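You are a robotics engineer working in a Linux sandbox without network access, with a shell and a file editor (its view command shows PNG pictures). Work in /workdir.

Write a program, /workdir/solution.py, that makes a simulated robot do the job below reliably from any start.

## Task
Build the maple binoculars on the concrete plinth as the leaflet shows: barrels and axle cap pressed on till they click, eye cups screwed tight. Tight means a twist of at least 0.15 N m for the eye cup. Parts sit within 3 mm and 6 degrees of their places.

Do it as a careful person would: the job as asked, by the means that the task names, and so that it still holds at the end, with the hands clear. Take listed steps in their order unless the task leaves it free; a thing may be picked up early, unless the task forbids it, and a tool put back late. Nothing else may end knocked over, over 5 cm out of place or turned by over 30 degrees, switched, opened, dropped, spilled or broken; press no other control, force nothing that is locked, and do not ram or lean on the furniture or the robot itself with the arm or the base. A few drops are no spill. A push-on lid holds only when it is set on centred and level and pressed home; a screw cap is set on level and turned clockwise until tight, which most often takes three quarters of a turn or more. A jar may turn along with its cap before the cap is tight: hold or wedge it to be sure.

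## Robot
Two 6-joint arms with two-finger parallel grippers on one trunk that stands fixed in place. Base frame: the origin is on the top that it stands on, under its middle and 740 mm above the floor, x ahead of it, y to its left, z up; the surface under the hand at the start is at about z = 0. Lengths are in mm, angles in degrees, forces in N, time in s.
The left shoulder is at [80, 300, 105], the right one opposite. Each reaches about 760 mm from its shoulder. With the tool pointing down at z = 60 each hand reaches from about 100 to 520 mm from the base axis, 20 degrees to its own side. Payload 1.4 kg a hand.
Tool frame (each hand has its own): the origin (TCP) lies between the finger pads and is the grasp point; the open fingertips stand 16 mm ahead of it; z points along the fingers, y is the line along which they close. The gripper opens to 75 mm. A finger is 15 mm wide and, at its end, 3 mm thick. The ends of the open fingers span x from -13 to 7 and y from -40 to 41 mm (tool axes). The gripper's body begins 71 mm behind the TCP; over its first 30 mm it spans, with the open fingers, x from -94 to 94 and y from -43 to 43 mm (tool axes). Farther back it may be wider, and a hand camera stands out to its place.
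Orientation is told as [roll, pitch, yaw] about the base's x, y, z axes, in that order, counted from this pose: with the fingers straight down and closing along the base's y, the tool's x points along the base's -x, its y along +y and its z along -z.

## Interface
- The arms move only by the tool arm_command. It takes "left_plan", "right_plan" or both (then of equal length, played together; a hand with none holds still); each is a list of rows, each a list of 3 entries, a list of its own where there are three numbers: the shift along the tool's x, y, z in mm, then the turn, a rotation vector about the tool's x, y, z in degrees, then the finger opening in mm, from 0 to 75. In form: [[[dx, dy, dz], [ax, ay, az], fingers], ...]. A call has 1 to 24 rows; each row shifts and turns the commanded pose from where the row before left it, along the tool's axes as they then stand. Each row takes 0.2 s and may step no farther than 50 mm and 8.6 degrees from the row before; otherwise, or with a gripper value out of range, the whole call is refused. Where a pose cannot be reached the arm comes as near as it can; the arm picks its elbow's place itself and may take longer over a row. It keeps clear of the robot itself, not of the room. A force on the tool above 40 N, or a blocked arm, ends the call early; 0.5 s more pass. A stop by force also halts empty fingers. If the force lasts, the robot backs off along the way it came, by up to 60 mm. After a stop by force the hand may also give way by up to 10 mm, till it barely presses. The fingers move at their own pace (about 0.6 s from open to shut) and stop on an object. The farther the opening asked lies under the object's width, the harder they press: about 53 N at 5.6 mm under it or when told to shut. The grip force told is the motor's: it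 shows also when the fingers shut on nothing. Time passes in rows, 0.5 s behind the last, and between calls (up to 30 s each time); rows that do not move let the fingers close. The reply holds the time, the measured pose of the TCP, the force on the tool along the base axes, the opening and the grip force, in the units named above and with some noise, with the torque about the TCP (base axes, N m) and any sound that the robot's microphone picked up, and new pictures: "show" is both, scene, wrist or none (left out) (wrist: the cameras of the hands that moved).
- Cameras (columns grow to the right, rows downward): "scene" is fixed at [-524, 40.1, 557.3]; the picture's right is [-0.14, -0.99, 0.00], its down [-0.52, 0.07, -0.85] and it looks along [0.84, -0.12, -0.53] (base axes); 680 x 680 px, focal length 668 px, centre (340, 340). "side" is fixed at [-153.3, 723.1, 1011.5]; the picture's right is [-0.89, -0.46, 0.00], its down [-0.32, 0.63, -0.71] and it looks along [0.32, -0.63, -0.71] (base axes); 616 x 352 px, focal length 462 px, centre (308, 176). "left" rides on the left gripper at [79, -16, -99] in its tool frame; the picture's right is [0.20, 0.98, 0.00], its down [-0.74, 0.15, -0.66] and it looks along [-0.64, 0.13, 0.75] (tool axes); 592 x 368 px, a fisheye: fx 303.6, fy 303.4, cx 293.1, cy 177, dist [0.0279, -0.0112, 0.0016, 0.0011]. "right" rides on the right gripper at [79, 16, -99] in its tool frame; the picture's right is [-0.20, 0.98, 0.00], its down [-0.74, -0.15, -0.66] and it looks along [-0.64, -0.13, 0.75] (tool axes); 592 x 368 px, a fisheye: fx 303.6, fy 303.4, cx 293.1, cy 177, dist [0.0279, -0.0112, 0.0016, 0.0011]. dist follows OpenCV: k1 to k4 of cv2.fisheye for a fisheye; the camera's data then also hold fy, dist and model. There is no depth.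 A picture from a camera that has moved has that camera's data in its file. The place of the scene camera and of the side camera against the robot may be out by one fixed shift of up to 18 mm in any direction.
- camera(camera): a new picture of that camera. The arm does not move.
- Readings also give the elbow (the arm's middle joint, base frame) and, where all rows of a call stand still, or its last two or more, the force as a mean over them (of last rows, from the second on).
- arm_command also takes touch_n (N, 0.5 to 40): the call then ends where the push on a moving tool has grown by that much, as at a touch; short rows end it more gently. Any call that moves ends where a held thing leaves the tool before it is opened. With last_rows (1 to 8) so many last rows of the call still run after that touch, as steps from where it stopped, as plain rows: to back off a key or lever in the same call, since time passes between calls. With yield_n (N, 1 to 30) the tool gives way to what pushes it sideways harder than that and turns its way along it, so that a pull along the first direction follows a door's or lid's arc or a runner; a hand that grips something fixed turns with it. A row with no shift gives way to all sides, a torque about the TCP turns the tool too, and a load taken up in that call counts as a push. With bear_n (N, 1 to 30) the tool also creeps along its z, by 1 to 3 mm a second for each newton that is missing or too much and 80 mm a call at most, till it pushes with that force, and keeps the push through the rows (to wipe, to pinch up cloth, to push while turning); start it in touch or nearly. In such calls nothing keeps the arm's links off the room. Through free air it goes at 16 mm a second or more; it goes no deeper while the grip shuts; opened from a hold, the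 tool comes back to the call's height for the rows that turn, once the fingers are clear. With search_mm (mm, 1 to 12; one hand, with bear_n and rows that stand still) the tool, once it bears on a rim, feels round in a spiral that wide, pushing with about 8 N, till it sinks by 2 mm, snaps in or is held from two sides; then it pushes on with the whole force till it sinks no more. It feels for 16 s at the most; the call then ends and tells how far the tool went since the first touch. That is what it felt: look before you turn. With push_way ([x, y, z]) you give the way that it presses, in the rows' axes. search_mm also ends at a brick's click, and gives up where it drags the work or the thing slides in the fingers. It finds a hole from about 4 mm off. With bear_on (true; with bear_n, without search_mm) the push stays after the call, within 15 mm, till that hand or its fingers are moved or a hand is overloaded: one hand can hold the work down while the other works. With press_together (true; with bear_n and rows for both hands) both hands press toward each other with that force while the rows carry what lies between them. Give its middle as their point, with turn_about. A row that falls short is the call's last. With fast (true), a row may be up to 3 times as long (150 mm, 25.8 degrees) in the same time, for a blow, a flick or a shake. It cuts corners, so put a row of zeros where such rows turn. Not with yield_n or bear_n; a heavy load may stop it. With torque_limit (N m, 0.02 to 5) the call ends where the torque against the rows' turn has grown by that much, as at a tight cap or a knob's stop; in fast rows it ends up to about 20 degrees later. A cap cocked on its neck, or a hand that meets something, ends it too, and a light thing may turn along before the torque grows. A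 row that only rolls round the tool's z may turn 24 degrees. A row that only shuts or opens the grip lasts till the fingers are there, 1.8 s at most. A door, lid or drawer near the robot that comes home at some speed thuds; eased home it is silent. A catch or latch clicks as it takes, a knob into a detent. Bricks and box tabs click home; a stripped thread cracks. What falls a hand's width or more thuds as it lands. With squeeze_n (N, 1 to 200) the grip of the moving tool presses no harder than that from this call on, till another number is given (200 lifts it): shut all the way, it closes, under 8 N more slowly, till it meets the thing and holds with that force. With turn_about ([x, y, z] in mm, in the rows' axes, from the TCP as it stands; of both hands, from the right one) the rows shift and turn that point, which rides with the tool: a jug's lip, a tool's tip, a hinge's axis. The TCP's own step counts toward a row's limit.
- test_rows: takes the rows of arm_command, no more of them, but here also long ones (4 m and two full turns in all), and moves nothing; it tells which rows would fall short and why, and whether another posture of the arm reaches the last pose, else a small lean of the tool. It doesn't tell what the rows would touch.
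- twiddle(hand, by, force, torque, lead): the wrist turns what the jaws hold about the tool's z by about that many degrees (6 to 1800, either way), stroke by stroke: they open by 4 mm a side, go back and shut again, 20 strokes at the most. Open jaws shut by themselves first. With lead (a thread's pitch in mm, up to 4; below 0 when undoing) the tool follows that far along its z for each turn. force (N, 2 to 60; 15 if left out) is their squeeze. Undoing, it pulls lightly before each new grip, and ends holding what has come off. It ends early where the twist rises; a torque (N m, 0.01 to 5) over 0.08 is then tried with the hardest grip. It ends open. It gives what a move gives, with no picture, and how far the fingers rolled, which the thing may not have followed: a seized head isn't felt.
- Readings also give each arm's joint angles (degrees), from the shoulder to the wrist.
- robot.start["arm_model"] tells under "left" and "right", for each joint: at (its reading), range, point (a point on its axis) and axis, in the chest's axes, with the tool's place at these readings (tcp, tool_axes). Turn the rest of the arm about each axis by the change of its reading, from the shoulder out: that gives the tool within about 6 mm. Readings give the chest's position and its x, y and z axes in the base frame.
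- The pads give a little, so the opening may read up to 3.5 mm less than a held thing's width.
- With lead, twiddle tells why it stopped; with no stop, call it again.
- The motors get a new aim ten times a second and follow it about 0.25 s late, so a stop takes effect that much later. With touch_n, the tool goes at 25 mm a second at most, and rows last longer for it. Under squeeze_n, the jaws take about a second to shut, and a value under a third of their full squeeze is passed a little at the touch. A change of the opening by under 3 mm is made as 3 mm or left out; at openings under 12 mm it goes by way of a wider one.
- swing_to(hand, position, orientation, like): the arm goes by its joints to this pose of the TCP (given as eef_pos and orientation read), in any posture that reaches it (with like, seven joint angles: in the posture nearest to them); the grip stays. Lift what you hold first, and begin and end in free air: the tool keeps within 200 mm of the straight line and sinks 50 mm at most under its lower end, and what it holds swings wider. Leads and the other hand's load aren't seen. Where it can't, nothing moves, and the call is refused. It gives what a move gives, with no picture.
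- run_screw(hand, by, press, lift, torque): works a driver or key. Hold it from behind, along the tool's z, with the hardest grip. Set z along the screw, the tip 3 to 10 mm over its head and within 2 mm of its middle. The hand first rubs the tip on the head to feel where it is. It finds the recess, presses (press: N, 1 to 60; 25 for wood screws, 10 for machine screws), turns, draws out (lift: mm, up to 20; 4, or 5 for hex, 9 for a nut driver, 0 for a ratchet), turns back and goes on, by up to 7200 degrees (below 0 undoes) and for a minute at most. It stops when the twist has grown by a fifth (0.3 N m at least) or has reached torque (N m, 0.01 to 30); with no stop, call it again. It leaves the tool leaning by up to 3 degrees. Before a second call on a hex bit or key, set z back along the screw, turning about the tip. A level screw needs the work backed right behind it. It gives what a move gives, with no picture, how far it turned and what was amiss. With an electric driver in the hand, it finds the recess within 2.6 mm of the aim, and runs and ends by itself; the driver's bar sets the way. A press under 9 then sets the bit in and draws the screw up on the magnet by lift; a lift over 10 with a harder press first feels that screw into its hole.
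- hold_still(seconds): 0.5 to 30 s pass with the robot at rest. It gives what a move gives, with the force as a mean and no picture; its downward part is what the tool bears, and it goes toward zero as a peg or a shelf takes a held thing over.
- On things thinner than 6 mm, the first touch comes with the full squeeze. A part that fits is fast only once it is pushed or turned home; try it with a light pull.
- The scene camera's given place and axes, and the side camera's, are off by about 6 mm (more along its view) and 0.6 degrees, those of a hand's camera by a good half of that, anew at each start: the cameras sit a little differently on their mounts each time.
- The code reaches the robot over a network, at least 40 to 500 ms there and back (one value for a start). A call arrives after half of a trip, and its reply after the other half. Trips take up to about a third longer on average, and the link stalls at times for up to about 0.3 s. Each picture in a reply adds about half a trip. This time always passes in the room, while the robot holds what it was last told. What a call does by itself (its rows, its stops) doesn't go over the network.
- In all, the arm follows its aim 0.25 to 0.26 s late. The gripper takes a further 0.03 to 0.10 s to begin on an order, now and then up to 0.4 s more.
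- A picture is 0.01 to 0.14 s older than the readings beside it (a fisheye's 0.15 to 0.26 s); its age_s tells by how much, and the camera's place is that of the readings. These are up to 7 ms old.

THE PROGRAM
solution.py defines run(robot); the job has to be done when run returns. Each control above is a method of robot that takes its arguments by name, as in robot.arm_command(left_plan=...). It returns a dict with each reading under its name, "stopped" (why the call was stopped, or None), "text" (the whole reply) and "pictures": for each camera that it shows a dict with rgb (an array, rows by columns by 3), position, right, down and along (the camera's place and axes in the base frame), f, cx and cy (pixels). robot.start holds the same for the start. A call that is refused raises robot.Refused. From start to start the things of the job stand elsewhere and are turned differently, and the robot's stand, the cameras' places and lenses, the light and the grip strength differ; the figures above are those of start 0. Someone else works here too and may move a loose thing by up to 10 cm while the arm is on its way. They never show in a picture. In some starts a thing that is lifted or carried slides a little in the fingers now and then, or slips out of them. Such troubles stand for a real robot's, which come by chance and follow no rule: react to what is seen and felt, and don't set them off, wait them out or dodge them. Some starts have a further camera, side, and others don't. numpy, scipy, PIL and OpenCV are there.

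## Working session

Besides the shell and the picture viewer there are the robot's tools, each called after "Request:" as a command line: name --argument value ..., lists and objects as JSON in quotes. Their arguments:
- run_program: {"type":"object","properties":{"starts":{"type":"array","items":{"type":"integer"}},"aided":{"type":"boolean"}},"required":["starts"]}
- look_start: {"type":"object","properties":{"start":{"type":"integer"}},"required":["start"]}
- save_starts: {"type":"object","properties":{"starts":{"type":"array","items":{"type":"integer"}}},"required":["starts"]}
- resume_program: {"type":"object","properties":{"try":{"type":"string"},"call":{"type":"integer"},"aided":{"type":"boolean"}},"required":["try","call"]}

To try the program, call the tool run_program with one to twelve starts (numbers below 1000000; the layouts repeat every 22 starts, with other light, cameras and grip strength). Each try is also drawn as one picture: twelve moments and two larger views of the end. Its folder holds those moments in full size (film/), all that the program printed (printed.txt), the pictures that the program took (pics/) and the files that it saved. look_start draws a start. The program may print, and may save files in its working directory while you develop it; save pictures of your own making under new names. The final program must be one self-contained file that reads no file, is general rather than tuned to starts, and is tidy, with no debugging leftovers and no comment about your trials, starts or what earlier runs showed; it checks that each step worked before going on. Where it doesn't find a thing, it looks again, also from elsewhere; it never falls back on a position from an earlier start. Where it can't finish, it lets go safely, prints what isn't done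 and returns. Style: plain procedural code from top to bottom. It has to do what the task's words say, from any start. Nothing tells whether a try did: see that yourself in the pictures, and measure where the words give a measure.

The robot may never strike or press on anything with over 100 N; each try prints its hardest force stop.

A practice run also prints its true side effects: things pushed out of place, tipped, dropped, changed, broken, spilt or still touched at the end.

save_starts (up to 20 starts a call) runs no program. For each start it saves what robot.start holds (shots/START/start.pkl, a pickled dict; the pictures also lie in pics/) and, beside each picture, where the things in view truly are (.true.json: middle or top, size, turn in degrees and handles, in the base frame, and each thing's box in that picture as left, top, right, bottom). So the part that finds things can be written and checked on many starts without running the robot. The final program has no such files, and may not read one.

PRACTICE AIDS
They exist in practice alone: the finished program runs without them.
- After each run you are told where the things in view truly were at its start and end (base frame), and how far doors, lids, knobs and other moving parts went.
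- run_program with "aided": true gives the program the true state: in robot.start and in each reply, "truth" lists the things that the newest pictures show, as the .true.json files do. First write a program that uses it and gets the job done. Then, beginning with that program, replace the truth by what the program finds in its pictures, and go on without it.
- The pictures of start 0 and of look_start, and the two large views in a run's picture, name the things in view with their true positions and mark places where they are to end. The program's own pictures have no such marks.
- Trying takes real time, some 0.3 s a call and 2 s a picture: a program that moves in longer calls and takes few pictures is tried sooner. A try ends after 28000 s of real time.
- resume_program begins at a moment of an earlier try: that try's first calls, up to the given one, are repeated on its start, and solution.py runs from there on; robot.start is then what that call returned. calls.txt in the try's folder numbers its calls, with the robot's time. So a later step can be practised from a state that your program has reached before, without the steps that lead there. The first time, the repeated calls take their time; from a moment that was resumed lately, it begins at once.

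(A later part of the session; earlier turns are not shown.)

```bash
cd /workdir; cat src/3_see.py src/4_find.py
```

```text
# ---------------------------------------------------------------- pictures

# Log red/green and log blue/green, counted from those of the table top.
COLOURS = {"table": (0, 0), "grey": (0.16, 0.12), "concrete": (0.2, -0.04), "maple": (0.31, -0.13),
           "walnut": (0.52, -0.21), "red": (1.1, 0.02), "blue": (-0.45, 0.6), "brass": (0.42, -0.8),
           "floor": (-0.05, 0.22)}
COLOUR_INDEX = {name: i for i, name in enumerate(list(COLOURS) + ["black"])}


def picture_pose(picture):
    left, _, right = np.linalg.svd(np.array([picture["right"], picture["down"], picture["along"]]).T)
    pose = shift(*picture["position"])
    pose[:3, :3] = left @ right
    return pose


def colour_map(rgb, camera):
    """Names each pixel's colour. The table top is the reference, which takes out the camera's cast."""
    light = np.log(cv2.GaussianBlur(rgb.astype(np.float32), (0, 0), 1.0) + 6)
    red, blue, green = light[..., 0] - light[..., 1], light[..., 2] - light[..., 1], light[..., 1]
    table = (red < -0.07) & (red > -0.35) & (blue < 0.03) & (blue > -0.3) & (green > 3.8)
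    if table.mean() > 0.1 or camera not in job.table_colour:
        job.table_colour[camera] = [np.median(c[table]) if table.any() else usual
                                    for c, usual in ((red, -0.15), (blue, -0.09), (green, 4.6))]
    red, blue, green = (c - own for c, own in zip((red, blue, green), job.table_colour[camera]))
    names = np.argmin([(red - a) ** 2 + (blue - b) ** 2 for a, b in COLOURS.values()], 0).astype(np.uint8)
    names[(names <= COLOUR_INDEX["concrete"]) & (names > 0) & (green < -0.35)] = COLOUR_INDEX["black"]
    names[(names == 0) & (green < -1.1)] = COLOUR_INDEX["black"]
    return names


def new_view(picture, camera):
    rgb = np.asarray(picture["rgb"])
    view = Record(focal=np.array([picture["f"], picture.get("fy", picture["f"])]),
                  centre=np.array([picture["cx"], picture["cy"]]), dist=picture.get("dist"),
                  limit=np.array(rgb.shape[1::-1]) - 1, pose=picture_pose(picture), arm=job.arms.get(camera),
                  tone=cv2.GaussianBlur(np.sqrt(rgb.astype(np.float32) + 6), (0, 0), 0.5),
                  colours=colour_map(rgb, camera), light=job.table_colour[camera][2],
                  hand=np.zeros(rgb.shape[:2], np.uint8), seen={})
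    if view.arm:
        view.read = solve(view.arm.base, view.pose @ inv(view.arm.mount)) - GIVE * view.arm.strain
        view.width = view.arm.width
        for side, piece in HAND_PIECES:
            corners = apply(inv(mount(view.arm)) @ shift(y=side * view.width / 2), piece.corners)
            between = np.linspace(corners[:, None], corners[None], 7).reshape(-1, 3)
            paint(view.hand, project(view, between[between[:, 2] > 1]))
        view.hand = cv2.dilate(view.hand, np.ones((7, 7)))
    return view


def fisheye_gain(view, angle):
    return 1 + np.polyval(list(view.dist)[::-1] + [0], angle ** 2)


def project(view, points):
    """The pixels of points that are given in the camera's axes."""
    if view.dist is None:
        scale = 1 / np.maximum(points[..., 2], 1)
    else:
        off = np.hypot(points[..., 0], points[..., 1]) + 1e-9
        angle = np.arctan2(off, points[..., 2])
        scale = angle * fisheye_gain(view, np.minimum(angle, 1.5)) / off
    return points[..., :2] * scale[..., None] * view.focal + view.centre


def on_level(view, pixels, z):
    """Where the pixels' rays meet the height z; far away for rays that do not go down."""
    flat = (np.asarray(pixels, float) - view.centre) / view.focal
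    off = norm(flat, axis=-1, keepdims=True)
    angle = np.arctan(off)
    if view.dist is not None:
        for _ in range(5):
            angle = off / fisheye_gain(view, angle)
    ray = np.concatenate([unit(flat) * np.sin(angle), np.cos(angle)], -1) @ view.pose[:3, :3].T
    return view.pose[:3, 3] + ray * np.abs(view.pose[2, 3] - z) / np.maximum(-ray[..., 2:], 0.01)


def within(view, pixels, border=0):
    return ((pixels >= border) & (pixels <= view.limit - border)).all(-1)


def sample(image, pixels):
    x, y = (np.clip(pixels[..., i] + 0.5, 0, image.shape[1 - i] - 1).astype(int) for i in (0, 1))
    return image[y, x]


def paint(mask, pixels):
    cv2.fillConvexPoly(mask, cv2.convexHull(np.round(pixels * 8).astype(np.int32)), 1, shift=3)


def silhouette(view, hulls, pose):
    """The mask of a shape at this pose in the camera's axes."""
    mask = np.zeros_like(view.hand)
    for hull in hulls:
        paint(mask, project(view, apply(pose, hull)))
    return mask


# ---------------------------------------------------------------- what a picture should show

def place_camera(view):
    """Updates the view's pose, and how that pose depends on the arm's errors."""
    arm = view.arm
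    poses = chain(true_base(arm), view.read + joint_error(arm, view.read))
    view.pose = poses[6] @ mount(arm)
    joints = jacobian(poses, view.pose[:3, 3])
    view.by_error = np.hstack([lever(view.pose[:3, 3] - true_base(arm)[:3, 3]), joints, joints * loads(view.read),
                               joints, block_diag(poses[6, :3, :3], poses[6, :3, :3])])


def world_pose(part):
    """A held part's pose is kept in the axes of that hand's camera."""
    return tool_pose(part.holder) @ mount(part.holder) @ part.pose if part.holder else part.pose


def seen_pose(view, part):
    return part.pose if part.holder and part.holder is view.arm else inv(view.pose) @ world_pose(part)


def seen_by_state(view, part):
    """How the part's pose in the camera's axes depends on the filter's state."""
    matrix = np.zeros((6, len(job.doubt)))
    if part.holder:
        matrix[:, part.slot] = np.eye(6)
    else:
        axes = block_diag(view.pose[:3, :3].T, view.pose[:3, :3].T)
        matrix[:, part.slot] = axes
        matrix[:, view.arm.slot] = -axes @ lever(part.pose[:3, 3] - view.pose[:3, 3]) @ view.by_error
    return matrix


def edges(form, eye):
    """A shape's rims and the lines where its sides turn away from the eye: points, sharp corners, and tangents."""
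    points, tangents = [], [form.rim_along]
    for layer in form.layers:
        foot, rise, grow = outline(layer, layer.r0), layer.z1 - layer.z0, layer.r1 - layer.r0
        facing = ((eye[:2] - foot) * AROUND).sum(1) > grow / rise * (eye[2] - layer.z0)
        count = int(rise / 2)
        for i in np.flatnonzero(facing != np.roll(facing, 1)):
            along = np.r_[AROUND[i] * grow, rise] / count
            points.append(np.r_[foot[i], layer.z0] + (np.arange(count)[:, None] + 0.5) * along)
            tangents.append(np.tile(along, (count, 1)))
    return np.vstack([form.rim] + points), np.vstack([form.corner] + points), np.vstack(tangents)


def behind_layers(layers, points, eye, margin):
    """Which points the layers, grown by the margin, hide from the eye."""
    way = eye - points
    way[np.abs(way) < 1e-6] = 1e-6
    start = 0.5 / norm(way, axis=1)
    flat = (way[:, :2] ** 2).sum(1)
    hidden = np.zeros(len(points), bool)
    for layer in layers:
        ends = (np.array([[layer.z0 + 0.1], [layer.z1 - 0.1]]) - points[:, 2]) / way[:, 2]
        enter, leave = np.maximum(ends.min(0), start), np.minimum(ends.max(0), 1)
        closest = [((x - points[:, 0]) * way[:, 0] - points[:, 1] * way[:, 1]) / flat for x in {layer.x0, layer.x1}]
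        steps = np.minimum(np.maximum([enter, leave, -points[:, 1] / way[:, 1]] + closest, enter), leave)
        on = points + steps[..., None] * way
        blocked = (enter < leave) & (side_distance(layer, on).min(0) < margin)
        for x, radius in layer.holes:
            blocked &= np.hypot(on[:2, :, 0] - x, on[:2, :, 1]).max(0) > radius - margin
        hidden |= blocked
    return hidden


def behind_hand(arm, width, points):
    """Which points, given in the camera's axes, the hand hides."""
    hidden = np.zeros(len(points), bool)
    for side, piece in HAND_PIECES:
        camera = shift(y=-side * width / 2) @ mount(arm)
        room = 1.0 - piece.faces[:, 3] - piece.faces[:, :3] @ camera[:3, 3]
        rate = points @ camera[:3, :3].T @ piece.faces[:, :3].T + 1e-9
        enter = np.where(rate < 0, room / rate, 0).max(1)
        hidden |= enter < np.where(rate > 0, room / rate, 1).min(1).clip(max=1)
    return hidden


def in_sight(view, part, pose, points):
    """Which points of a part, at this pose in the camera's axes, the picture shows."""
    seen = apply(pose, points)
    keep = within(view, project(view, seen), 4)
    keep[keep] = ~behind_layers(part.form.layers, points[keep], inv(pose)[:3, 3], -0.15)
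    keep[keep] = ~behind_hand(view.arm, view.width, seen[keep])
    middle = apply(pose, part.form.middle)
    for other in job.parts:
        if other is part or not keep.any():
            continue
        other_pose = seen_pose(view, other)
        centre = apply(other_pose, other.form.middle)
        along = np.clip(centre @ middle / (middle @ middle), 0, 1)
        if norm(centre - along * middle) < other.form.size + part.form.size:
            back = inv(other_pose)
            keep[keep] = ~behind_layers(other.form.layers, apply(back, seen[keep]), back[:3, 3], 0.5)
    return keep


def visible_edges(view, part, pose):
    points, corners, tangents = edges(part.form, inv(pose)[:3, 3])
    keep = in_sight(view, part, pose, corners)
    return points[keep], tangents[keep]


# ---------------------------------------------------------------- matching edges

def crossing(view, pose, points, tangents):
    """For edge points: pixel, direction across the edge, length in pixels, and pixels across per step of the pose."""
    seen, along = apply(pose, points), tangents @ pose[:3, :3].T
    normal = unit(np.cross(seen, along))
    pixels, across, ahead = project(view, np.stack([seen, seen + 0.1 * normal, seen + 0.1 * along]))
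    rate = 10 * norm(across - pixels, axis=1)[:, None]
    by_step = rate * np.c_[normal, np.cross(seen - pose[:3, 3], normal) * DEG]
    return pixels, unit(across - pixels), 10 * norm(ahead - pixels, axis=1), by_step


def contrast(tone, pixels, across):
    """How strongly brightness and colour change across the edge at these pixels (points x samples x 2)."""
    along = across[:, None, ::-1] * [1, -1]
    change = 0
    for aside, sign in itertools.product((-0.7, 0.7), (-0.5, 0.5)):
        at = (pixels + aside * along + sign * across[:, None]).astype(np.float32)
        change = change + sign * cv2.remap(tone, at, None, cv2.INTER_LINEAR, borderMode=cv2.BORDER_REPLICATE)
    grey = change.mean(-1, keepdims=True)
    return np.sqrt(grey[..., 0] ** 2 + 2 * ((change - grey) ** 2).sum(-1))


def nearest_edge(view, pixels, across, reach):
    """How far across each point the likeliest edge lies, and how strong it is."""
    offsets = np.arange(-reach - 0.5, reach + 0.51, 0.5)
    strength = contrast(view.tone, pixels[:, None] + across[:, None] * offsets[:, None], across)
    left, here, right = strength[:, :-2], strength[:, 1:-1], strength[:, 2:]
    peaks = here * (here >= left) * (here > right)
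    best = (np.arange(len(pixels)), (peaks * np.exp(-(offsets[1:-1] / reach) ** 2)).argmax(1))
    fine = 0.25 * (left - right)[best] / np.minimum((left - 2 * here + right)[best], -1e-6)
    return offsets[1:-1][best[1]] + np.clip(fine, -0.25, 0.25), peaks[best]


def best_shift(view, pixels, across, doubt, reach):
    """The shift in the picture that lays the edge points best on edges."""
    some = slice(None, None, len(pixels) // 100 + 1)
    shifts = grid(*[np.linspace(-reach, reach, int(min(2 * reach + 1, 51)))] * 2)
    unlikely = ((shifts @ inv(doubt + np.eye(2))) * shifts).sum(1)
    shifts, unlikely = shifts[unlikely < 14], unlikely[unlikely < 14]
    strength = contrast(view.tone, pixels[some, None] + shifts, across[some])
    return shifts[(np.minimum(strength, 0.45).mean(0) * (1 - 0.015 * unlikely)).argmax()]


def match(view, part, pose, doubt, farthest=45):
    """Fits the part's edges to the picture, from a pose in the camera's axes that has this covariance.

    Gives the step from that pose, the picture's evidence as information and pull, and the share of edges found.
    """
    points, tangents = visible_edges(view, part, pose)
    if len(points) < 12:
        return None
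    pixels, across, length, by_step = crossing(view, pose, points, tangents)
    if length.sum() < 30:
        return None
    step, reaches = np.zeros(6), (2.5, 1.5, 1.5)
    loose = np.sqrt(((by_step @ doubt) * by_step).sum(1).max())
    if loose > 1.0:
        middle = apply(pose, points.mean(0))
        moves = (project(view, middle + np.eye(3)) - project(view, middle)).T @ lever(middle - pose[:3, 3])[:3]
        spread_px = moves @ doubt @ moves.T
        found = best_shift(view, pixels, across, spread_px, min(3 * loose, farthest))
        step, reaches = doubt @ moves.T @ inv(spread_px + 0.3 * np.eye(2)) @ found, (4, 3, 2.5, 2, 1.5, 1.5)
    for reach in reaches:
        pixels, across, length, by_step = crossing(view, nudge(pose, step), points, tangents)
        offset, strength = nearest_edge(view, pixels, across, reach)
        weight = np.minimum(length / 3, 1) * np.clip((strength - 0.12) / 0.5, 0, 1) / 0.4 ** 2
        wanted, miss = offset + by_step @ step, offset
        for scale in (reach / 2, reach / 3, reach / 4):
            weighed = by_step.T * weight / (1 + (miss / scale) ** 2)
            information, pull = weighed @ by_step, weighed @ wanted
            step = np.linalg.solve(np.eye(6) + doubt @ information, doubt @ pull)
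            miss = wanted - by_step @ step
    good = (np.abs(miss) < 0.7) & (strength > 0.2)
    return Record(step=step, pose=nudge(pose, step), information=information, pull=pull,
                  share=length[good].sum() / length.sum(), length=length[good].sum())


def colour_share(view, part, pose, colour):
    """The share of the part's open surface that shows this colour."""
    mask = cv2.erode(silhouette(view, part.form.body, pose), np.ones((3, 3))) > view.hand
    return np.mean(view.colours[mask] == COLOUR_INDEX[colour]) if mask.sum() > 15 else np.nan


# ---------------------------------------------------------------- the filter

def correct(by_state, information, pull):
    """One Kalman update of the arms' errors and the parts' poses."""
    shared = job.doubt @ by_state.T
    gain = shared @ inv(np.eye(len(pull)) + information @ by_state @ shared)
    change = gain @ pull
    job.doubt -= gain @ information @ shared.T
    job.doubt = (job.doubt + job.doubt.T) / 2
    for arm in job.arms.values():
        arm.error = arm.error + change[arm.slot]
    for part in job.parts:
        part.pose = nudge(part.pose, change[part.slot])


def set_doubt(slot, spreads):
    job.doubt[slot, :] = job.doubt[:, slot] = 0
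    job.doubt[slot, slot] = np.diag(np.square(spreads))


def looseness(part, spreads):
    """The covariance of a part's pose for these spreads along and about the table's axes."""
    axes = world_pose(part)[:3, :3] @ part.pose[:3, :3].T
    spin = part.pose[:3, 2] * (part.form.period == 0)
    factor = block_diag(axes.T, (np.eye(3) - np.outer(spin, spin)) @ axes.T) * spreads
    return factor @ factor.T


def add_doubt(part, spreads):
    job.doubt[part.slot, part.slot] += looseness(part, spreads)


def reset_doubt(part, spreads):
    set_doubt(part.slot, np.zeros(6))
    add_doubt(part, spreads)


def evidence(view, part, fit):
    """A fit's information and pull, allowing for the bias that blur gives to the edges of small things."""
    ray = apply(fit.pose, part.form.middle)
    pixel = norm(ray) / view.focal[0]
    bias = block_diag(np.eye(3) * (0.05 + 0.2 * pixel) ** 2 + np.outer(ray, ray) * (0.15 * pixel / part.form.size) ** 2,
                      np.eye(3) * (0.3 * pixel / part.form.size / DEG) ** 2)
    damping = inv(np.eye(6) + fit.information @ bias)
    return damping @ fit.information, damping @ fit.pull


def use_fit(view, part, fit):
    correct(seen_by_state(view, part), *evidence(view, part, fit))
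    place_camera(view)
    view.seen[part.number] = fit


def try_part(view, part, farthest=45):
    by_state = seen_by_state(view, part)
    return match(view, part, seen_pose(view, part), by_state @ job.doubt @ by_state.T, farthest)


def in_picture(view, part):
    middle = apply(seen_pose(view, part), part.form.middle)
    return norm(middle) < 40 * part.form.size and within(view, project(view, middle), -300 * part.form.size / norm(middle))


SLIP = [0.7, 0.7, 3, 3, 3, 1]  # how a part may slide in the fingers


def follow_held(view, part):
    """Keeps the pose that a held part had when it was gripped, unless the picture plainly shows that it has slid."""
    own = job.doubt[part.slot, part.slot]
    loose = own + looseness(part, SLIP)
    fit = match(view, part, part.pose, loose)
    if not fit or fit.share < 0.45:
        return
    information, pull = evidence(view, part, fit)
    gains = [pull @ doubt @ np.linalg.solve(np.eye(6) + information @ doubt, pull) for doubt in (own, loose)]
    view.seen[part.number] = fit
    if gains[1] - gains[0] > 12:
        add_doubt(part, SLIP)
        use_fit(view, part, fit)


def try_nearby(view, part, fit):
    """A loose part that fits badly may have been shifted or turned a little. Gives the better fit."""
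    by_state = seen_by_state(view, part)
    spreads, kept = [4, 4, 0, 0, 0, 8], part.pose
    doubt = by_state @ job.doubt @ by_state.T + by_state[:, part.slot] @ looseness(part, spreads) @ by_state[:, part.slot].T
    for angle in (0, -18, 18) if part.form.period else (0,):
        pose = nudge(kept, np.r_[0, 0, 0, 0, 0, angle])
        other = match(view, part, inv(view.pose) @ pose, doubt)
        if other and other.share > max(fit.share + 0.15, 0.65):
            part.pose, fit = pose, other
    if part.pose is not kept:
        add_doubt(part, spreads)
    return fit


def absorb(view):
    """Matches the known parts in a hand's picture, the plainest first. Forgets loose ones that are plainly gone."""
    arm = view.arm
    arm.error[JITTER] = 0
    set_doubt(slice(arm.slot.start + JITTER.start, arm.slot.start + JITTER.stop), ERROR_SPREAD[JITTER])
    place_camera(view)
    view.seen = {}
    if held_by(arm):
        follow_held(view, held_by(arm))
    missed = []
    for part in sorted(job.parts, key=lambda part: norm(seen_pose(view, part)[:3, 3]) / part.form.size):
        if not part.holder and in_picture(view, part):
            fit = try_part(view, part)
            if fit and fit.share < 0.7 and job.surveyed and not part.built:
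                fit = try_nearby(view, part, fit)
            if fit and fit.share > 0.5 and not colour_share(view, part, fit.pose, "table") > 0.6:
                use_fit(view, part, fit)
            elif fit and not part.built:
                missed.append(part)
    for part in missed:
        pose = seen_pose(view, part)
        if job.surveyed and norm(pose[:3, 3]) < 20 * part.form.size and colour_share(view, part, pose, "table") > 0.6:
            forget(part)


# ---------------------------------------------------------------- finding parts

def named(name):
    return [part for part in job.parts if part.name == name]


def lacking():
    return [name for name in SHAPES if len(named(name)) < (2 if name in PAIRED else 1)]


def add_part(name, pose):
    number = min(set(range(MOST_PARTS)) - {part.number for part in job.parts})
    part = Record(name=name, form=SHAPES[name], pose=pose, number=number, holder=None, built=False,
                  slot=slice(2 * ERRORS + 6 * number, 2 * ERRORS + 6 * number + 6))
    job.parts.append(part)
    level = 0.15 if slant(pose) < 1 else 1.0
    reset_doubt(part, [40, 40, level, level, level, 10])
    return part


def forget(part):
    job.parts[:] = [other for other in job.parts if other is not part]
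    set_doubt(part.slot, np.zeros(6))


def rests(name):
    """The poses in which a part is looked for, each with the period of its turn about the vertical."""
    form = SHAPES[name]
    found = [(np.eye(4), form.period)]
    if form.lying and (name == "barrel" or name in job.dropped):
        found.append((shift(z=form.lying[1]) @ turn(1, form.lying[0]), 360))
    return found


def guesses(view, blob, name, blind):
    """The poses of a kind of part that cover a patch of colour best, each with its overlap."""
    form = SHAPES[name]
    rows, columns = np.nonzero(blob)
    centre, to_camera, found = np.array([columns.mean(), rows.mean()]), inv(view.pose), []
    for rest, period in rests(name):
        middle = apply(rest, np.vstack(form.body)).mean(0)
        aim = on_level(view, centre, middle[2])
        if norm(aim - view.pose[:3, 3]) > 30 * form.size:
            continue
        for yaw in range(0, max(period, 1), 12):
            pose = shift(*aim[:2]) @ turn(2, yaw) @ shift(*-middle[:2]) @ rest
            mask = silhouette(view, form.body, to_camera @ pose)
            moments = cv2.moments(mask & ~blind, True)
            if not 0.5 < moments["m00"] / len(rows) < 2:
                continue
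            pose[:3, 3] += aim - on_level(view, np.array([moments["m10"], moments["m01"]]) / moments["m00"], middle[2])
            mask = silhouette(view, form.body, to_camera @ pose)
            whole, mask = cv2.countNonZero(mask), mask & ~blind
            if cv2.countNonZero(mask) > 0.6 * whole:
                found.append((cv2.countNonZero(mask & blob) / cv2.countNonZero(mask | blob), name, pose))
    return sorted(found, key=lambda guess: -guess[0])[:3]


def table_round(view, mask, blind):
    """The share of bare table in a band round a mask."""
    around = (cv2.dilate(mask, np.ones((13, 13))) > cv2.dilate(mask, np.ones((7, 7)))) & (blind == 0)
    return np.mean(view.colours[around] == COLOUR_INDEX["table"]) if around.any() else 0


def identify(view, blob, colour, blind):
    """Adds the part that a patch of colour shows, if it plainly shows one that is lacking."""
    found = [guess for name, form in SHAPES.items() if form.colour == colour
             for guess in guesses(view, blob, name, blind) if guess[0] > 0.6]
    if not found or not any(name in lacking() for _, name, _ in found):
        return
    scored = []
    for overlap, name, pose in found:
        part = add_part(name, pose)
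        fit = try_part(view, part, farthest=3)
        forget(part)
        if fit and fit.share > 0.55:
            scored.append((overlap + fit.share, name, view.pose @ fit.pose, pose, fit))
    if not scored:
        return
    score, name, _, pose, fit = max(scored, key=lambda entry: entry[0])
    rival = max([entry[0] for entry in scored if entry[1] != name], default=0)
    on_table = table_round(view, silhouette(view, SHAPES[name].body, fit.pose), blind) > 0.55
    if name in lacking() and on_table and score > 1.35 and score > rival + 0.12:
        use_fit(view, add_part(name, pose), fit)


def patches(view):
    """The patches of colour that stand alone on the table and may be lacking parts, and where nothing can be told."""
    blind = view.hand.copy()
    for thing in job.parts + job.leaflet:
        if in_picture(view, thing):
            blind |= cv2.dilate(silhouette(view, thing.form.hulls, seen_pose(view, thing)), np.ones((5, 5)))
    found = []
    for colour in sorted({SHAPES[name].colour for name in lacking()}):
        mask = (view.colours == COLOUR_INDEX[colour]).astype(np.uint8) & ~blind
        mask = cv2.morphologyEx(mask, cv2.MORPH_OPEN, np.ones((3, 3)))
        for contour in cv2.findContours(mask, cv2.RETR_EXTERNAL, cv2.CHAIN_APPROX_SIMPLE)[0]:
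            if within(view, contour[:, 0], 1).mean() > 0.8:
                blob = cv2.drawContours(np.zeros_like(blind), [contour], 0, 1, -1)
                if table_round(view, blob, blind) > 0.4:
                    found.append(Record(area=cv2.countNonZero(blob), colour=colour, blob=blob, pixel=contour.mean(0)[0]))
    return sorted(found, key=lambda patch: -patch.area), blind


def discover(view):
    """Looks in a hand's picture for the parts that are not known yet, the large patches first."""
    found, blind = patches(view)
    for patch in found:
        if patch.area > 60:
            identify(view, patch.blob, patch.colour, blind)
```

```bash
cd /workdir; cat src/5_move.py src/6_survey.py
```

```text
# ---------------------------------------------------------------- keeping clear

BOARD_WIDTH, BOARD_LENGTH, BOARD_LEAN = 422, 303, 30
BOARD = shape("grey", [solid(0, BOARD_LENGTH + 4, 1, x=(0, 30), y=BOARD_WIDTH / 2)])
STAND = shape("grey", [solid(0, 60, 1, x=(40, 192), y=BOARD_WIDTH / 2), solid(60, 200, 1, x=(120, 192), y=BOARD_WIDTH / 2)])
POST = shape("grey", [solid(0, 40, 54), solid(40, 90, 44)])
POLE = shape("grey", [solid(0, 600, 30)])
ARM_BASE = shape("grey", [solid(0, 6, 5, x=(-45, 45), y=100), solid(6, 150, 50)])
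OWN_CIRCLE = 300  # no wall stands this near to an arm's base
TALLEST_PART = 78
ROOM = 14  # kept round the hand and what it carries on their way


def fixture(form, pose):
    return Record(form=form, pose=pose, holder=None)


def held_by(arm):
    return next((part for part in job.parts if part.holder is arm), None)


def arm_balls(arm, joints, opening, laden=True):
    """Centres, radii, and the number of those that go with the hand, for an array of postures."""
    poses = chain(true_base(arm), joints)
    hand = arm.balls[:, :4] + np.outer(arm.balls[:, 4], [0, opening / 2, 0, 0])
    part = held_by(arm)
    if part and laden:
        hand = np.vstack([hand, np.c_[apply(mount(arm) @ part.pose, part.form.balls[:, :3]), part.form.balls[:, 3]]])
    groups = [(6, hand)] + list(LINK_BALLS.items())
    return (np.concatenate([apply(poses[:, link], balls[:, :3]) for link, balls in groups], 1),
            np.concatenate([balls[:, 3] for _, balls in groups]), len(hand))


def clearance(arm, joints, opening, ignore=(), laden=True):
    """For each posture, the least room between the arm and all else; 40 stands for plenty."""
    centres, radii, in_hand = arm_balls(arm, joints, opening, laden)
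    room = np.minimum(centres[..., 2] - radii + np.where(radii < 6, 8, 0), 40)
    to_wall = (job.walls[:, 2] - centres[..., :2] @ job.walls[:, :2].T).min(-1)
    room = np.minimum(room, np.maximum(to_wall, OWN_CIRCLE - norm(centres[..., :2] - arm.base[:2, 3], axis=-1)) - radii)
    own = centres[:, :in_hand, None] - centres[:, None, in_hand:in_hand + len(LINK_BALLS[1]):2]
    room[:, :in_hand] = np.minimum(room[:, :in_hand], norm(own, axis=-1).min(-1) - radii[:in_hand] - 45)
    squares = (centres ** 2).sum(-1)
    for thing in job.parts + job.fixtures + job.leaflet + job.planned:
        if thing.holder or any(thing is other for other in ignore):
            continue
        middle = apply(thing.pose, thing.form.middle)
        near = squares - 2 * centres @ middle + middle @ middle < (thing.form.size + radii + 30) ** 2
        if thing.form is ARM_BASE and norm(thing.pose[:3, 3] - arm.base[:3, 3]) < 1:
            near[:, in_hand:] = False
        if near.any():
            distance = distance_to(thing.form.layers, apply(inv(thing.pose), centres[near]))
            room[near] = np.minimum(room[near], distance - radii[np.nonzero(near)[1]])
    other = other_arm(arm)
    far, far_radii, _ = arm_balls(other, other.rest[None], 75, False)
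    far, far_radii, big = far[0, far_radii > 3], far_radii[far_radii > 3], radii > 3
    apart = np.sqrt(np.abs(squares[:, big, None] - 2 * centres[:, big] @ far.T + (far ** 2).sum(1))) - far_radii
    room[:, big] = np.minimum(room[:, big], apart.min(-1) - radii[big] - 40)
    return room.min(1)


def lowest(arm, joints):
    """For each posture, the height of the lowest point of the hand and what it carries."""
    centres, radii, in_hand = arm_balls(arm, joints, 75)
    return (centres[:, :in_hand, 2] - radii[:in_hand]).min(1)


def other_arm(arm):
    return next(other for other in job.arms.values() if other is not arm)


STRIDE = np.array([3.5, 3.5, 3.5, 6, 6, 7.5])  # degrees of each joint for a row


def between(start, end, pace=1.0):
    """The postures from start (left out) to end, at most pace strides apart."""
    count = int(np.abs((end - start) / STRIDE).max() / pace) + 1
    return np.linspace(start, end, count + 1)[1:]


def route(arm, start, goal, opening):
    """Postures that lead from start to goal without touching anything, above the loose parts where the ends allow."""
    at_ends = clearance(arm, np.array([start, goal]), opening)
    floor = min(TALLEST_PART + 5, lowest(arm, np.array([start, goal])).min() - 5)

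    def clear(a, b):
        for pace in (2, 0.35):
            path = between(a, b, pace)
            off_ends = [np.abs((path - end) / STRIDE).max(1) for end in (start, goal)]
            need = np.min([np.full(len(path), ROOM)] + [room - 2 + off for room, off in zip(at_ends, off_ends)], 0)
            if lowest(arm, path).min() < floor or (clearance(arm, path, opening) < need).any():
                return False
        return True

    if clear(start, goal):
        return [goal]
    leaving, arriving = [], []
    for scatter in (1, 2, 4, 7):
        share = job.random.uniform(-0.1, 1.1, (150, 1)).clip(0, 1)
        stops = start + share * (goal - start) + scatter * (
            job.random.normal(size=(150, 6)) * [3, 5, 5, 6, 5, 8] + [0, -5, 0, 0, 0, 0])
        stops = stops[(slack(arm, stops) > 4) & (lowest(arm, stops) > floor)]
        stops = stops[clearance(arm, stops, opening) > ROOM + 5] if len(stops) else stops
        for stop in sorted(stops, key=lambda s: norm((s - start) / STRIDE) + norm((s - goal) / STRIDE))[:25]:
            from_start, to_goal = clear(start, stop), clear(stop, goal)
            if from_start and to_goal:
                return [stop, goal]
            leaving += [stop] * from_start
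            arriving += [stop] * to_goal
        pairs = sorted(itertools.product(leaving, arriving), key=lambda pair: norm((pair[0] - pair[1]) / STRIDE))
        for first, second in pairs[:25]:
            if clear(first, second):
                return [first, second, goal]
    raise Trouble(f"the {arm.name} arm finds no free way")


# ---------------------------------------------------------------- moving

# A joint with friction trails its command by LAG when it goes down (first row) or up, and cannot be led
# by less than a few tenths of a degree. A short pulse beyond KICK moves it by smaller steps.
LAG = np.array([[-0.6, -1.0, -1.4, -1.35, -1.3, -0.9], [0.65, 1.2, 0.9, 1.25, 1.3, 1.05]])
KICK = np.array([0.85, 1.55, 1.55, 1.6, 1.6, 1.1])
KICK_YIELD = 0.45  # degrees of movement for each degree of pulse
JOINTS = np.arange(6)


def take_readings(reply):
    """Follows the joint readings, less the give of the links. Pictures set them more finely."""
    for arm in job.arms.values():
        angles = np.delete(reply[arm.name + "_joint angles"], 2) - [0, 0, 0, 0, 90, 0]
        angles[[0, 4, 5]] *= -np.sign(arm.base[1, 3])
        arm.strain = np.zeros(6) if arm.aim is None else arm.aim - angles
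        arm.read = arm.read + (angles - GIVE * arm.strain) - arm.told
        arm.told, arm.width = angles - GIVE * arm.strain, reply[arm.name + "_gripper_width"]
    return reply


def anchor(arm):
    """Rows count from the commanded pose, which is unknown after a stop: this sets it where the arm stands."""
    pose = chain(arm.base, arm.read)[6]
    level = pose @ DOWN
    angles = [np.arctan2(level[2, 1], level[2, 2]), -np.arcsin(level[2, 0]), np.arctan2(level[1, 0], level[0, 0])]
    arm.aim = arm.read.copy()
    take_readings(job.robot.swing_to(hand=arm.name, position=pose[:3, 3].tolist(),
                                     orientation=(np.array(angles) / DEG).tolist()))


def command(arm, aims, **options):
    """Plays commanded joint angles as rows. Gives the reply; where it ended early, arm.aim is None."""
    if arm.aim is None:
        anchor(arm)
    aims = list(np.clip(aims, LOWEST + 0.2, HIGHEST - 0.2))
    poses = [chain(arm.base, arm.aim)[6]]
    for start, end in zip([arm.aim] + aims, aims):
        step = gap(poses[-1], chain(arm.base, end)[6])
        count = int(max(norm(step[:3]) / 44, norm(step[3:]) / 8)) + 1
        poses += list(chain(arm.base, np.linspace(start, end, count + 1)[1:])[:, 6])
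    steps = [inv(a) @ b for a, b in zip(poses, poses[1:])]
    rows = [[step[:3, 3].tolist(), rotvec(step).tolist(), arm.opening] for step in steps]
    arm.aim = aims[-1]
    for first in range(0, len(rows), 24):
        reply = job.robot.arm_command(**{arm.name + "_plan": rows[first:first + 24]}, **options)
        if reply["stopped"] or any("out of reach" in key for key in reply):
            arm.aim = None
            break
    return take_readings(reply)


def rest_aim(arm, joints):
    """The command under which the joints stand unstrained in this true posture."""
    return joints - joint_error(arm, joints - arm.error[ZERO]) + arm.lag.mean(0)


def leading(arm, path):
    """The commands that lead the joints through true postures, and the way that each joint went last."""
    before, way, aims = posture(arm), np.zeros(6), []
    for point in path:
        moving = np.abs(point - before) > 0.02
        way, before = np.where(moving, np.sign(point - before), way), np.where(moving, point, before)
        aims.append(rest_aim(arm, before) + way * np.ptp(arm.lag, axis=0) / 2)
    return aims, way


def drive(arm, path, **options):
    """Moves through true postures and eases off at the end."""
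    aims, way = leading(arm, path)
    command(arm, aims + aims[-1:] * 2 + [rest_aim(arm, path[-1])], **options)
    return way


def free_move(arm, path):
    """A move that meets nothing, and so shows how far the joints lag."""
    way = drive(arm, path)
    if arm.aim is None:
        raise Trouble(f"the {arm.name} arm was stopped on its way")
    arm.lag[(way > 0).astype(int), JOINTS] += 0.3 * np.abs(way) * np.clip(path[-1] - posture(arm), -0.5, 0.5)


def travel(arm, goal):
    path, start = [], posture(arm)
    for stop in route(arm, start, goal, max(arm.width, 0 if held_by(arm) else arm.opening)):
        ease = np.linspace(0, 1, int(1.3 * len(between(start, stop))) + 2)[1:, None]
        path += list(start + (stop - start) * (1 - np.cos(np.pi * ease)) / 2)
        start = stop
    free_move(arm, path)


def glide(arm, joints, point, goal, pace):
    """Postures, pace mm apart, that take a point of the hand (a pose in the tool's axes) straight to a goal.

    Where a joint is at its limit, the hand leans instead.
    """
    base, weights, path = true_base(arm), np.array([1, 1, 1, 0.7, 0.7, 0.7]), []
    low, high = LOWEST + 1.7 + arm.error[ZERO], HIGHEST - 1.7 + arm.error[ZERO]
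    start = chain(base, joints)[6] @ point
    step = gap(start, goal)
    for share in np.linspace(0, 1, int(max(norm(step[:3]), 2 * norm(step[3:])) / pace) + 2)[1:]:
        for _ in range(4):
            poses = chain(base, joints)
            now = poses[6] @ point
            miss = gap(now, nudge(start, share * step)) * weights
            rates = jacobian(poses, now[:3, 3]) * weights[:, None]
            for _ in range(2):
                change = np.linalg.solve(rates.T @ rates + 0.05 * np.eye(6), rates.T @ miss)
                rates = rates * ~(((joints >= high) & (change > 0)) | ((joints <= low) & (change < 0)))
            joints = np.clip(joints + np.clip(change, -5, 5), low, high)
        path.append(joints)


def inch(arm, change):
    """A small step of some joints."""
    read, start, way = arm.read, posture(arm), np.sign(change)
    end = rest_aim(arm, start + change)
    if np.abs(change).max() > 0.8:
        drive(arm, [start + change * (np.abs(change) > 0.4)])
        return
    rows = (way > 0).astype(int), JOINTS
    command(arm, [rest_aim(arm, start) + way * arm.kick[rows] + change / KICK_YIELD, end, end])
    arm.read = np.where(way == 0, read, arm.read)
    short = np.clip(way * (start + change - posture(arm)), -0.3, 0.3)
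    arm.kick[rows] = np.clip(arm.kick[rows] + 0.5 * short / KICK_YIELD, KICK - 0.8, KICK + 1.2)


JOINT_SETS = grid(*[(0, 1)] * 6)[1:]


def amend(arm, now, goal, weights):
    """Inches a pose that goes with the hand towards its goal, by the set of joints that promises most."""
    miss = weights @ gap(now, goal)
    rates = weights @ jacobian(chain(true_base(arm), posture(arm)), now[:3, 3])
    used = rates * JOINT_SETS[:, None]
    changes = np.linalg.solve(used.transpose(0, 2, 1) @ used + 0.1 * np.eye(6), (miss @ used)[..., None])[..., 0]
    scatter = (0.06 * JOINT_SETS + 0.2 * np.minimum(np.abs(changes), 0.6)) * norm(rates, axis=0)
    beyond = slack(arm, posture(arm) + changes) < min(1.7, slack(arm, posture(arm)) - 0.01)
    caution = 1 if norm(miss) < 2.5 else 0.3
    inch(arm, changes[np.argmin(norm(miss - changes @ rates.T, axis=1) ** 2 + caution * norm(scatter, axis=1) ** 2 + 100 * beyond)])


def settle(arm, point, goal, weights, tries=6):
    """Inches a point of the hand (a pose in the tool's axes) to its goal. Gives the weighted miss that is left."""
    for attempt in range(tries + 1):
        now = tool_pose(arm) @ point
        miss = norm(weights @ gap(now, goal))
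        if miss < 1 or attempt == tries:
            return miss
        amend(arm, now, goal, weights)


def set_fingers(arm, opening, squeeze=200):
    arm.opening = float(np.clip(opening, 0, 75))
    return command(arm, [rest_aim(arm, posture(arm))], squeeze_n=squeeze)


def look(arm):
    """Takes a picture with the hand's camera and learns all that it shows."""
    view = new_view(job.robot.camera(camera=arm.name)["pictures"][arm.name], arm.name)
    arm.read = view.read
    absorb(view)
    if lacking():
        discover(view)
    return view


# ---------------------------------------------------------------- the table

CELL = 8
CELL_AXES = np.arange(-300, 1100, CELL), np.arange(-1000, 900, CELL)
CELLS = grid(*CELL_AXES, [0])
MAP_SHAPE = tuple(len(axis) for axis in CELL_AXES)


def cell_colours(view, z=0):
    """The colour that each cell of the table shows at the height z (-1 if it is not in view), and its pixel."""
    pixels = project(view, apply(inv(view.pose), CELLS + z * UP))
    open_to = within(view, pixels, 2) & (sample(view.hand, pixels) == 0)
    return np.where(open_to, sample(view.colours, pixels).astype(int), -1), pixels


def bare_cells(view):
    colours, pixels = cell_colours(view)
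    plain = cv2.erode((view.colours == COLOUR_INDEX["table"]).astype(np.uint8), np.ones((3, 3)))
    return (colours >= 0) & (sample(plain, pixels) > 0) & (norm(CELLS - view.pose[:3, 3], axis=1) < 4 * view.pose[2, 3])


def map_table(views):
    """Outlines the table top. Its sides that face away from the robot count as walls."""
    bare = np.any([bare_cells(view) for view in views], 0).reshape(MAP_SHAPE).astype(np.uint8)
    _, labels, sizes, _ = cv2.connectedComponentsWithStats(cv2.morphologyEx(bare, cv2.MORPH_OPEN, np.ones((4, 4))))
    cells = CELLS[((labels > 0) & (sizes[labels, 4] > 0.1 * sizes[1:, 4].max())).ravel(), :2]
    sides = ConvexHull(cells).equations
    job.inland = -(CELLS[:, :2] @ sides[:, :2].T + sides[:, 2]).max(1)
    job.walls = sides[sides[:, 0] > -0.3] * [1, 1, -1] + [0, 0, 30]


def board_pose(x, y, yaw):
    return shift(x, y) @ turn(2, yaw) @ turn(1, BOARD_LEAN)


def find_leaflet(views):
    """Places the leaflet's board where the pictures show white on it and bare table round its foot."""
    def evidence(z):
        white, bare = np.zeros((2, len(CELLS)), np.float32)
        for view in views:
            colours, pixels = cell_colours(view, z)
            bright = 2 * np.log(sample(view.tone[..., 1], pixels)) > view.light + 0.25
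            white += (colours > 0) & (colours <= COLOUR_INDEX["concrete"]) & bright
            bare += colours == COLOUR_INDEX["table"]
        return (np.minimum(white, 3) / 3 - 3 * np.minimum(bare, 2) / 2).reshape(MAP_SHAPE), np.minimum(bare, 1).reshape(MAP_SHAPE)

    across = np.linspace(-0.48, 0.48, 13) * BOARD_WIDTH
    probes = [(evidence(z)[0], grid([z * np.tan(BOARD_LEAN * DEG) + 4], across)) for z in (10, 60, 120, 190, 250)]
    around = np.vstack([grid([-8, -24], across), grid([10, 40], np.array([-1, 1]) * (BOARD_WIDTH / 2 + 12))])
    probes.append((evidence(0)[1], around))
    best = (-np.inf, None)
    for yaw in np.arange(-80, 80, 1.5):
        score = np.zeros(MAP_SHAPE, np.float32)
        for image, points in probes:
            for step in np.round(points @ turn(2, yaw)[:2, :2].T / CELL).astype(int):
                score += np.roll(image, -step, (0, 1))
        score = np.where(job.inland > 0, score.ravel(), -np.inf)
        if score.max() > best[0]:
            best = (score.max(), (*CELLS[score.argmax(), :2], yaw))
    x, y, yaw = best[1]
    job.leaflet = [fixture(BOARD, board_pose(x, y, yaw)), fixture(STAND, shift(x, y) @ turn(2, yaw))]


def free_room(ignore=None):
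    """How far each cell of the table top lies from its edge and from all that stands on it."""
    room, top = job.inland.copy(), job.inland > 0
    for thing in job.parts + job.fixtures + job.leaflet:
        if not thing.holder and thing is not ignore:
            for z in (5, 25):
                room[top] = np.minimum(room[top], distance_to(thing.form.layers, apply(inv(thing.pose), CELLS[top] + z * UP)))
    return room


def label_sign(views):
    """How plainly the pictures show the red label on the plinth's -y side (above 0) or on its +y side."""
    plinth, total = named("plinth")[0], 0
    for view, side in itertools.product(views, (-1, 1)):
        place_camera(view)
        pose, redness = seen_pose(view, plinth), []
        for along in (np.arange(-18, 19, 4), np.r_[-70:-39:6, 40:71:6]):
            points = grid(along, [side * 45.6], (13, 16, 19))
            pixels = project(view, apply(pose, points[in_sight(view, plinth, pose, points)]))
            if len(pixels) > 12:
                tone = sample(view.tone, pixels)
                redness.append(np.percentile(2 * np.log(tone[:, 0] / tone[:, 1]), 60))
        eye = inv(pose)[:3, 3]
        if len(redness) == 2 and side * unit(eye)[1] > 0.3:
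            total -= side * np.clip((redness[0] - redness[1] - 0.1) / 0.1, -1, 2) * min(1, 300 / norm(eye))
    return total


# ---------------------------------------------------------------- looking round

def outlook(arm, azimuth, radius, z, tilt, aside=0, roll=0):
    """Postures with the hand at a place round the arm's base. Angles count towards the robot's middle."""
    inward = -np.sign(arm.base[1, 3])
    hand = turn(1, -np.asarray(tilt)) @ DOWN @ turn(0, inward * np.asarray(aside)) @ turn(2, inward * np.asarray(roll))
    hand[..., 0, 3], hand[..., 2, 3] = radius, z
    return solve(np.eye(4), turn(2, inward * np.asarray(azimuth)) @ hand)


def park(arm):
    """Draws the arm back over its own base."""
    rests = outlook(arm, np.array([0, -20, -40, 20]), 150, 165, 5)
    arm.rest = rests[np.argmax(np.minimum(clearance(arm, rests, 75), 25))]
    if np.abs(arm.rest - posture(arm)).max() > 3:
        travel(arm, arm.rest)


def draw_back(arm):
    """The first move, when nothing is known of the room: straight back towards the base."""
    arm.rest = np.r_[posture(arm)[0], outlook(arm, 0, 150, 165, 5)[1:]]
    free_move(arm, between(posture(arm), arm.rest))


def look_round(arm):
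    """Pictures from close to the arm's base, turned every way so that its errors show."""
    views = []
    for place in ((25, 175, 160, 5, 0, 0), (40, 190, 190, 20, 10, 15), (60, 165, 150, 0, 0, -15),
                  (80, 200, 200, 25, -10, 10), (50, 215, 230, 35, 15, 40), (30, 160, 150, 0, -20, -35),
                  (5, 140, 135, -10, 0, 0), (-10, 210, 220, 30, 0, -25), (-40, 170, 170, 10, 15, 20)):
        goal = outlook(arm, *place)
        if slack(arm, goal) > 2 and clearance(arm, goal[None], 75)[0] > ROOM and lowest(arm, goal[None])[0] > TALLEST_PART + 10:
            travel(arm, goal)
            views.append(look(arm))
    park(arm)
    return views


def survey():
    """Learns each arm's errors on its own map of the parts, then makes one map from all the pictures."""
    views = []
    for arm in job.arms.values():
        draw_back(arm)
    for arm in job.arms.values():
        views += look_round(arm)
        for part in list(job.parts):
            forget(part)
    job.doubt *= 2
    for view in views + views:
        absorb(view)
        discover(view)
    fixed = [new_view(picture, name) for name, picture in job.robot.start["pictures"].items() if name not in job.arms]
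    map_table(views + fixed)
    find_leaflet(views)
    job.surveyed = True
    search(views + fixed)
    face_label(views)


def face_label(views):
    """Turns the plinth's axes so that the label is on its -y side, with more pictures if need be."""
    plinth = named("plinth")[0]
    for x, y in ((0, 90), (0, -90), (60, 60), (-60, -60), (60, -60), (-60, 60)):
        if abs(label_sign(views)) > 1.5:
            break
        views = views + look_over(np.exp(-norm(CELLS - apply(plinth.pose, np.array([x, y, 0])), axis=1) / 15))
    if abs(label_sign(views)) < 0.5:
        raise Trouble("the plinth's label is not to be seen")
    plinth.pose = plinth.pose @ turn(2, 0 if label_sign(views) > 0 else 180)


def best_outlooks(weights):
    """Arms and free postures from which a picture shows most of the weighted cells well, the best first."""
    chosen = job.random.choice(len(CELLS), 200, p=weights / weights.sum())
    found = []
    for arm in job.arms.values():
        places = grid(np.arange(-75, 110, 15), np.arange(130, 660, 55), (125, 170, 230), (-15, 5, 25, 45), (0,), (-45, 0, 45))
        goals = outlook(arm, *places.T)
        goals = goals[slack(arm, goals) > 4]
        tools = tool_pose(arm, goals)
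        gain = well_seen(arm.view, apply(inv(tools @ mount(arm)), CELLS[chosen])).sum(1)
        gain *= tools[:, 1, 3] * np.sign(arm.base[1, 3]) > -60
        gain /= 1 + np.abs((goals - posture(arm)) / STRIDE).max(1) / 60 + 0.5 * (arm is not job.working)
        order = np.argsort(-gain)[:400]
        order = order[(clearance(arm, goals[order], 75) > 25) & (lowest(arm, goals[order]) > TALLEST_PART + 15)][:4]
        found += [(gain[i], arm, goals[i]) for i in order]
    return [entry[1:] for entry in sorted(found, key=lambda entry: -entry[0])]


def look_over(weights):
    """Takes a picture of the weighted cells. Gives a list of that view, or an empty one if no arm gets there."""
    for arm, goal in best_outlooks(weights):
        try:
            take_over(arm)
            arm.opening = 75.0
            travel(arm, goal)
        except Trouble:
            continue
        return [look(arm)]
    return []


def well_seen(view, seen):
    """How good a picture gives of points in the camera's axes, from 0 to 1."""
    pixels = project(view, seen)
    open_to = within(view, pixels, 25) & (sample(cv2.dilate(view.hand, np.ones((31, 31))), pixels) == 0)
    return open_to * np.clip((400 - norm(seen, axis=-1)) / 150, 0, 1)


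def hints(view):
    """How strongly each cell is suggested by a patch of about the size and colour of a lacking part."""
    strength = np.zeros(len(CELLS))
    for patch in patches(view)[0]:
        spot = on_level(view, patch.pixel, 8)
        size = np.sqrt(patch.area / np.pi) * norm(spot - view.pose[:3, 3]) / view.focal[0]
        if any(SHAPES[name].colour == patch.colour and 0.35 < size / SHAPES[name].size < 1.3 for name in lacking()):
            strength += np.exp(-(norm(CELLS - spot, axis=1) / 25) ** 2)
    return strength


def search(views, near=None, tries=25):
    """Looks where the pictures hint at a part or have not shown bare table, till no part is lacking."""
    interest = np.ones(len(CELLS)) if near is None else 0.01 + np.exp(-(norm(CELLS[:, :2] - near[:2], axis=1) / 120) ** 2)
    interest *= np.min([norm(CELLS - arm.base[:3, 3], axis=1) for arm in job.arms.values()], 0) < 760
    hinted = [(view, hints(view)) for view in views if lacking()]
    for view in views:
        interest *= np.where(bare_cells(view), 0.05 if view.arm else 0.3, 1)
    for _ in range(tries):
        if not lacking():
            return
        weights = (interest + 30 * sum(strength for _, strength in hinted)) * (free_room() > 15)
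        known = lacking()
        for view in look_over(weights):
            left = np.where(bare_cells(view), 0.03, 1 - 0.7 * well_seen(view, apply(inv(view.pose), CELLS)))
            interest *= left
            hinted = [(old, strength * left * (lacking() == known or hints(old) > 0.01)) for old, strength in hinted]
            hinted.append((view, 0.3 * left * hints(view)))
    if lacking():
        raise Trouble("not found: " + ", ".join(lacking()))


def take_over(arm):
    """Gets the other arm out of the way of this one."""
    if job.working is not arm:
        park(other_arm(arm))
    job.working = arm
```

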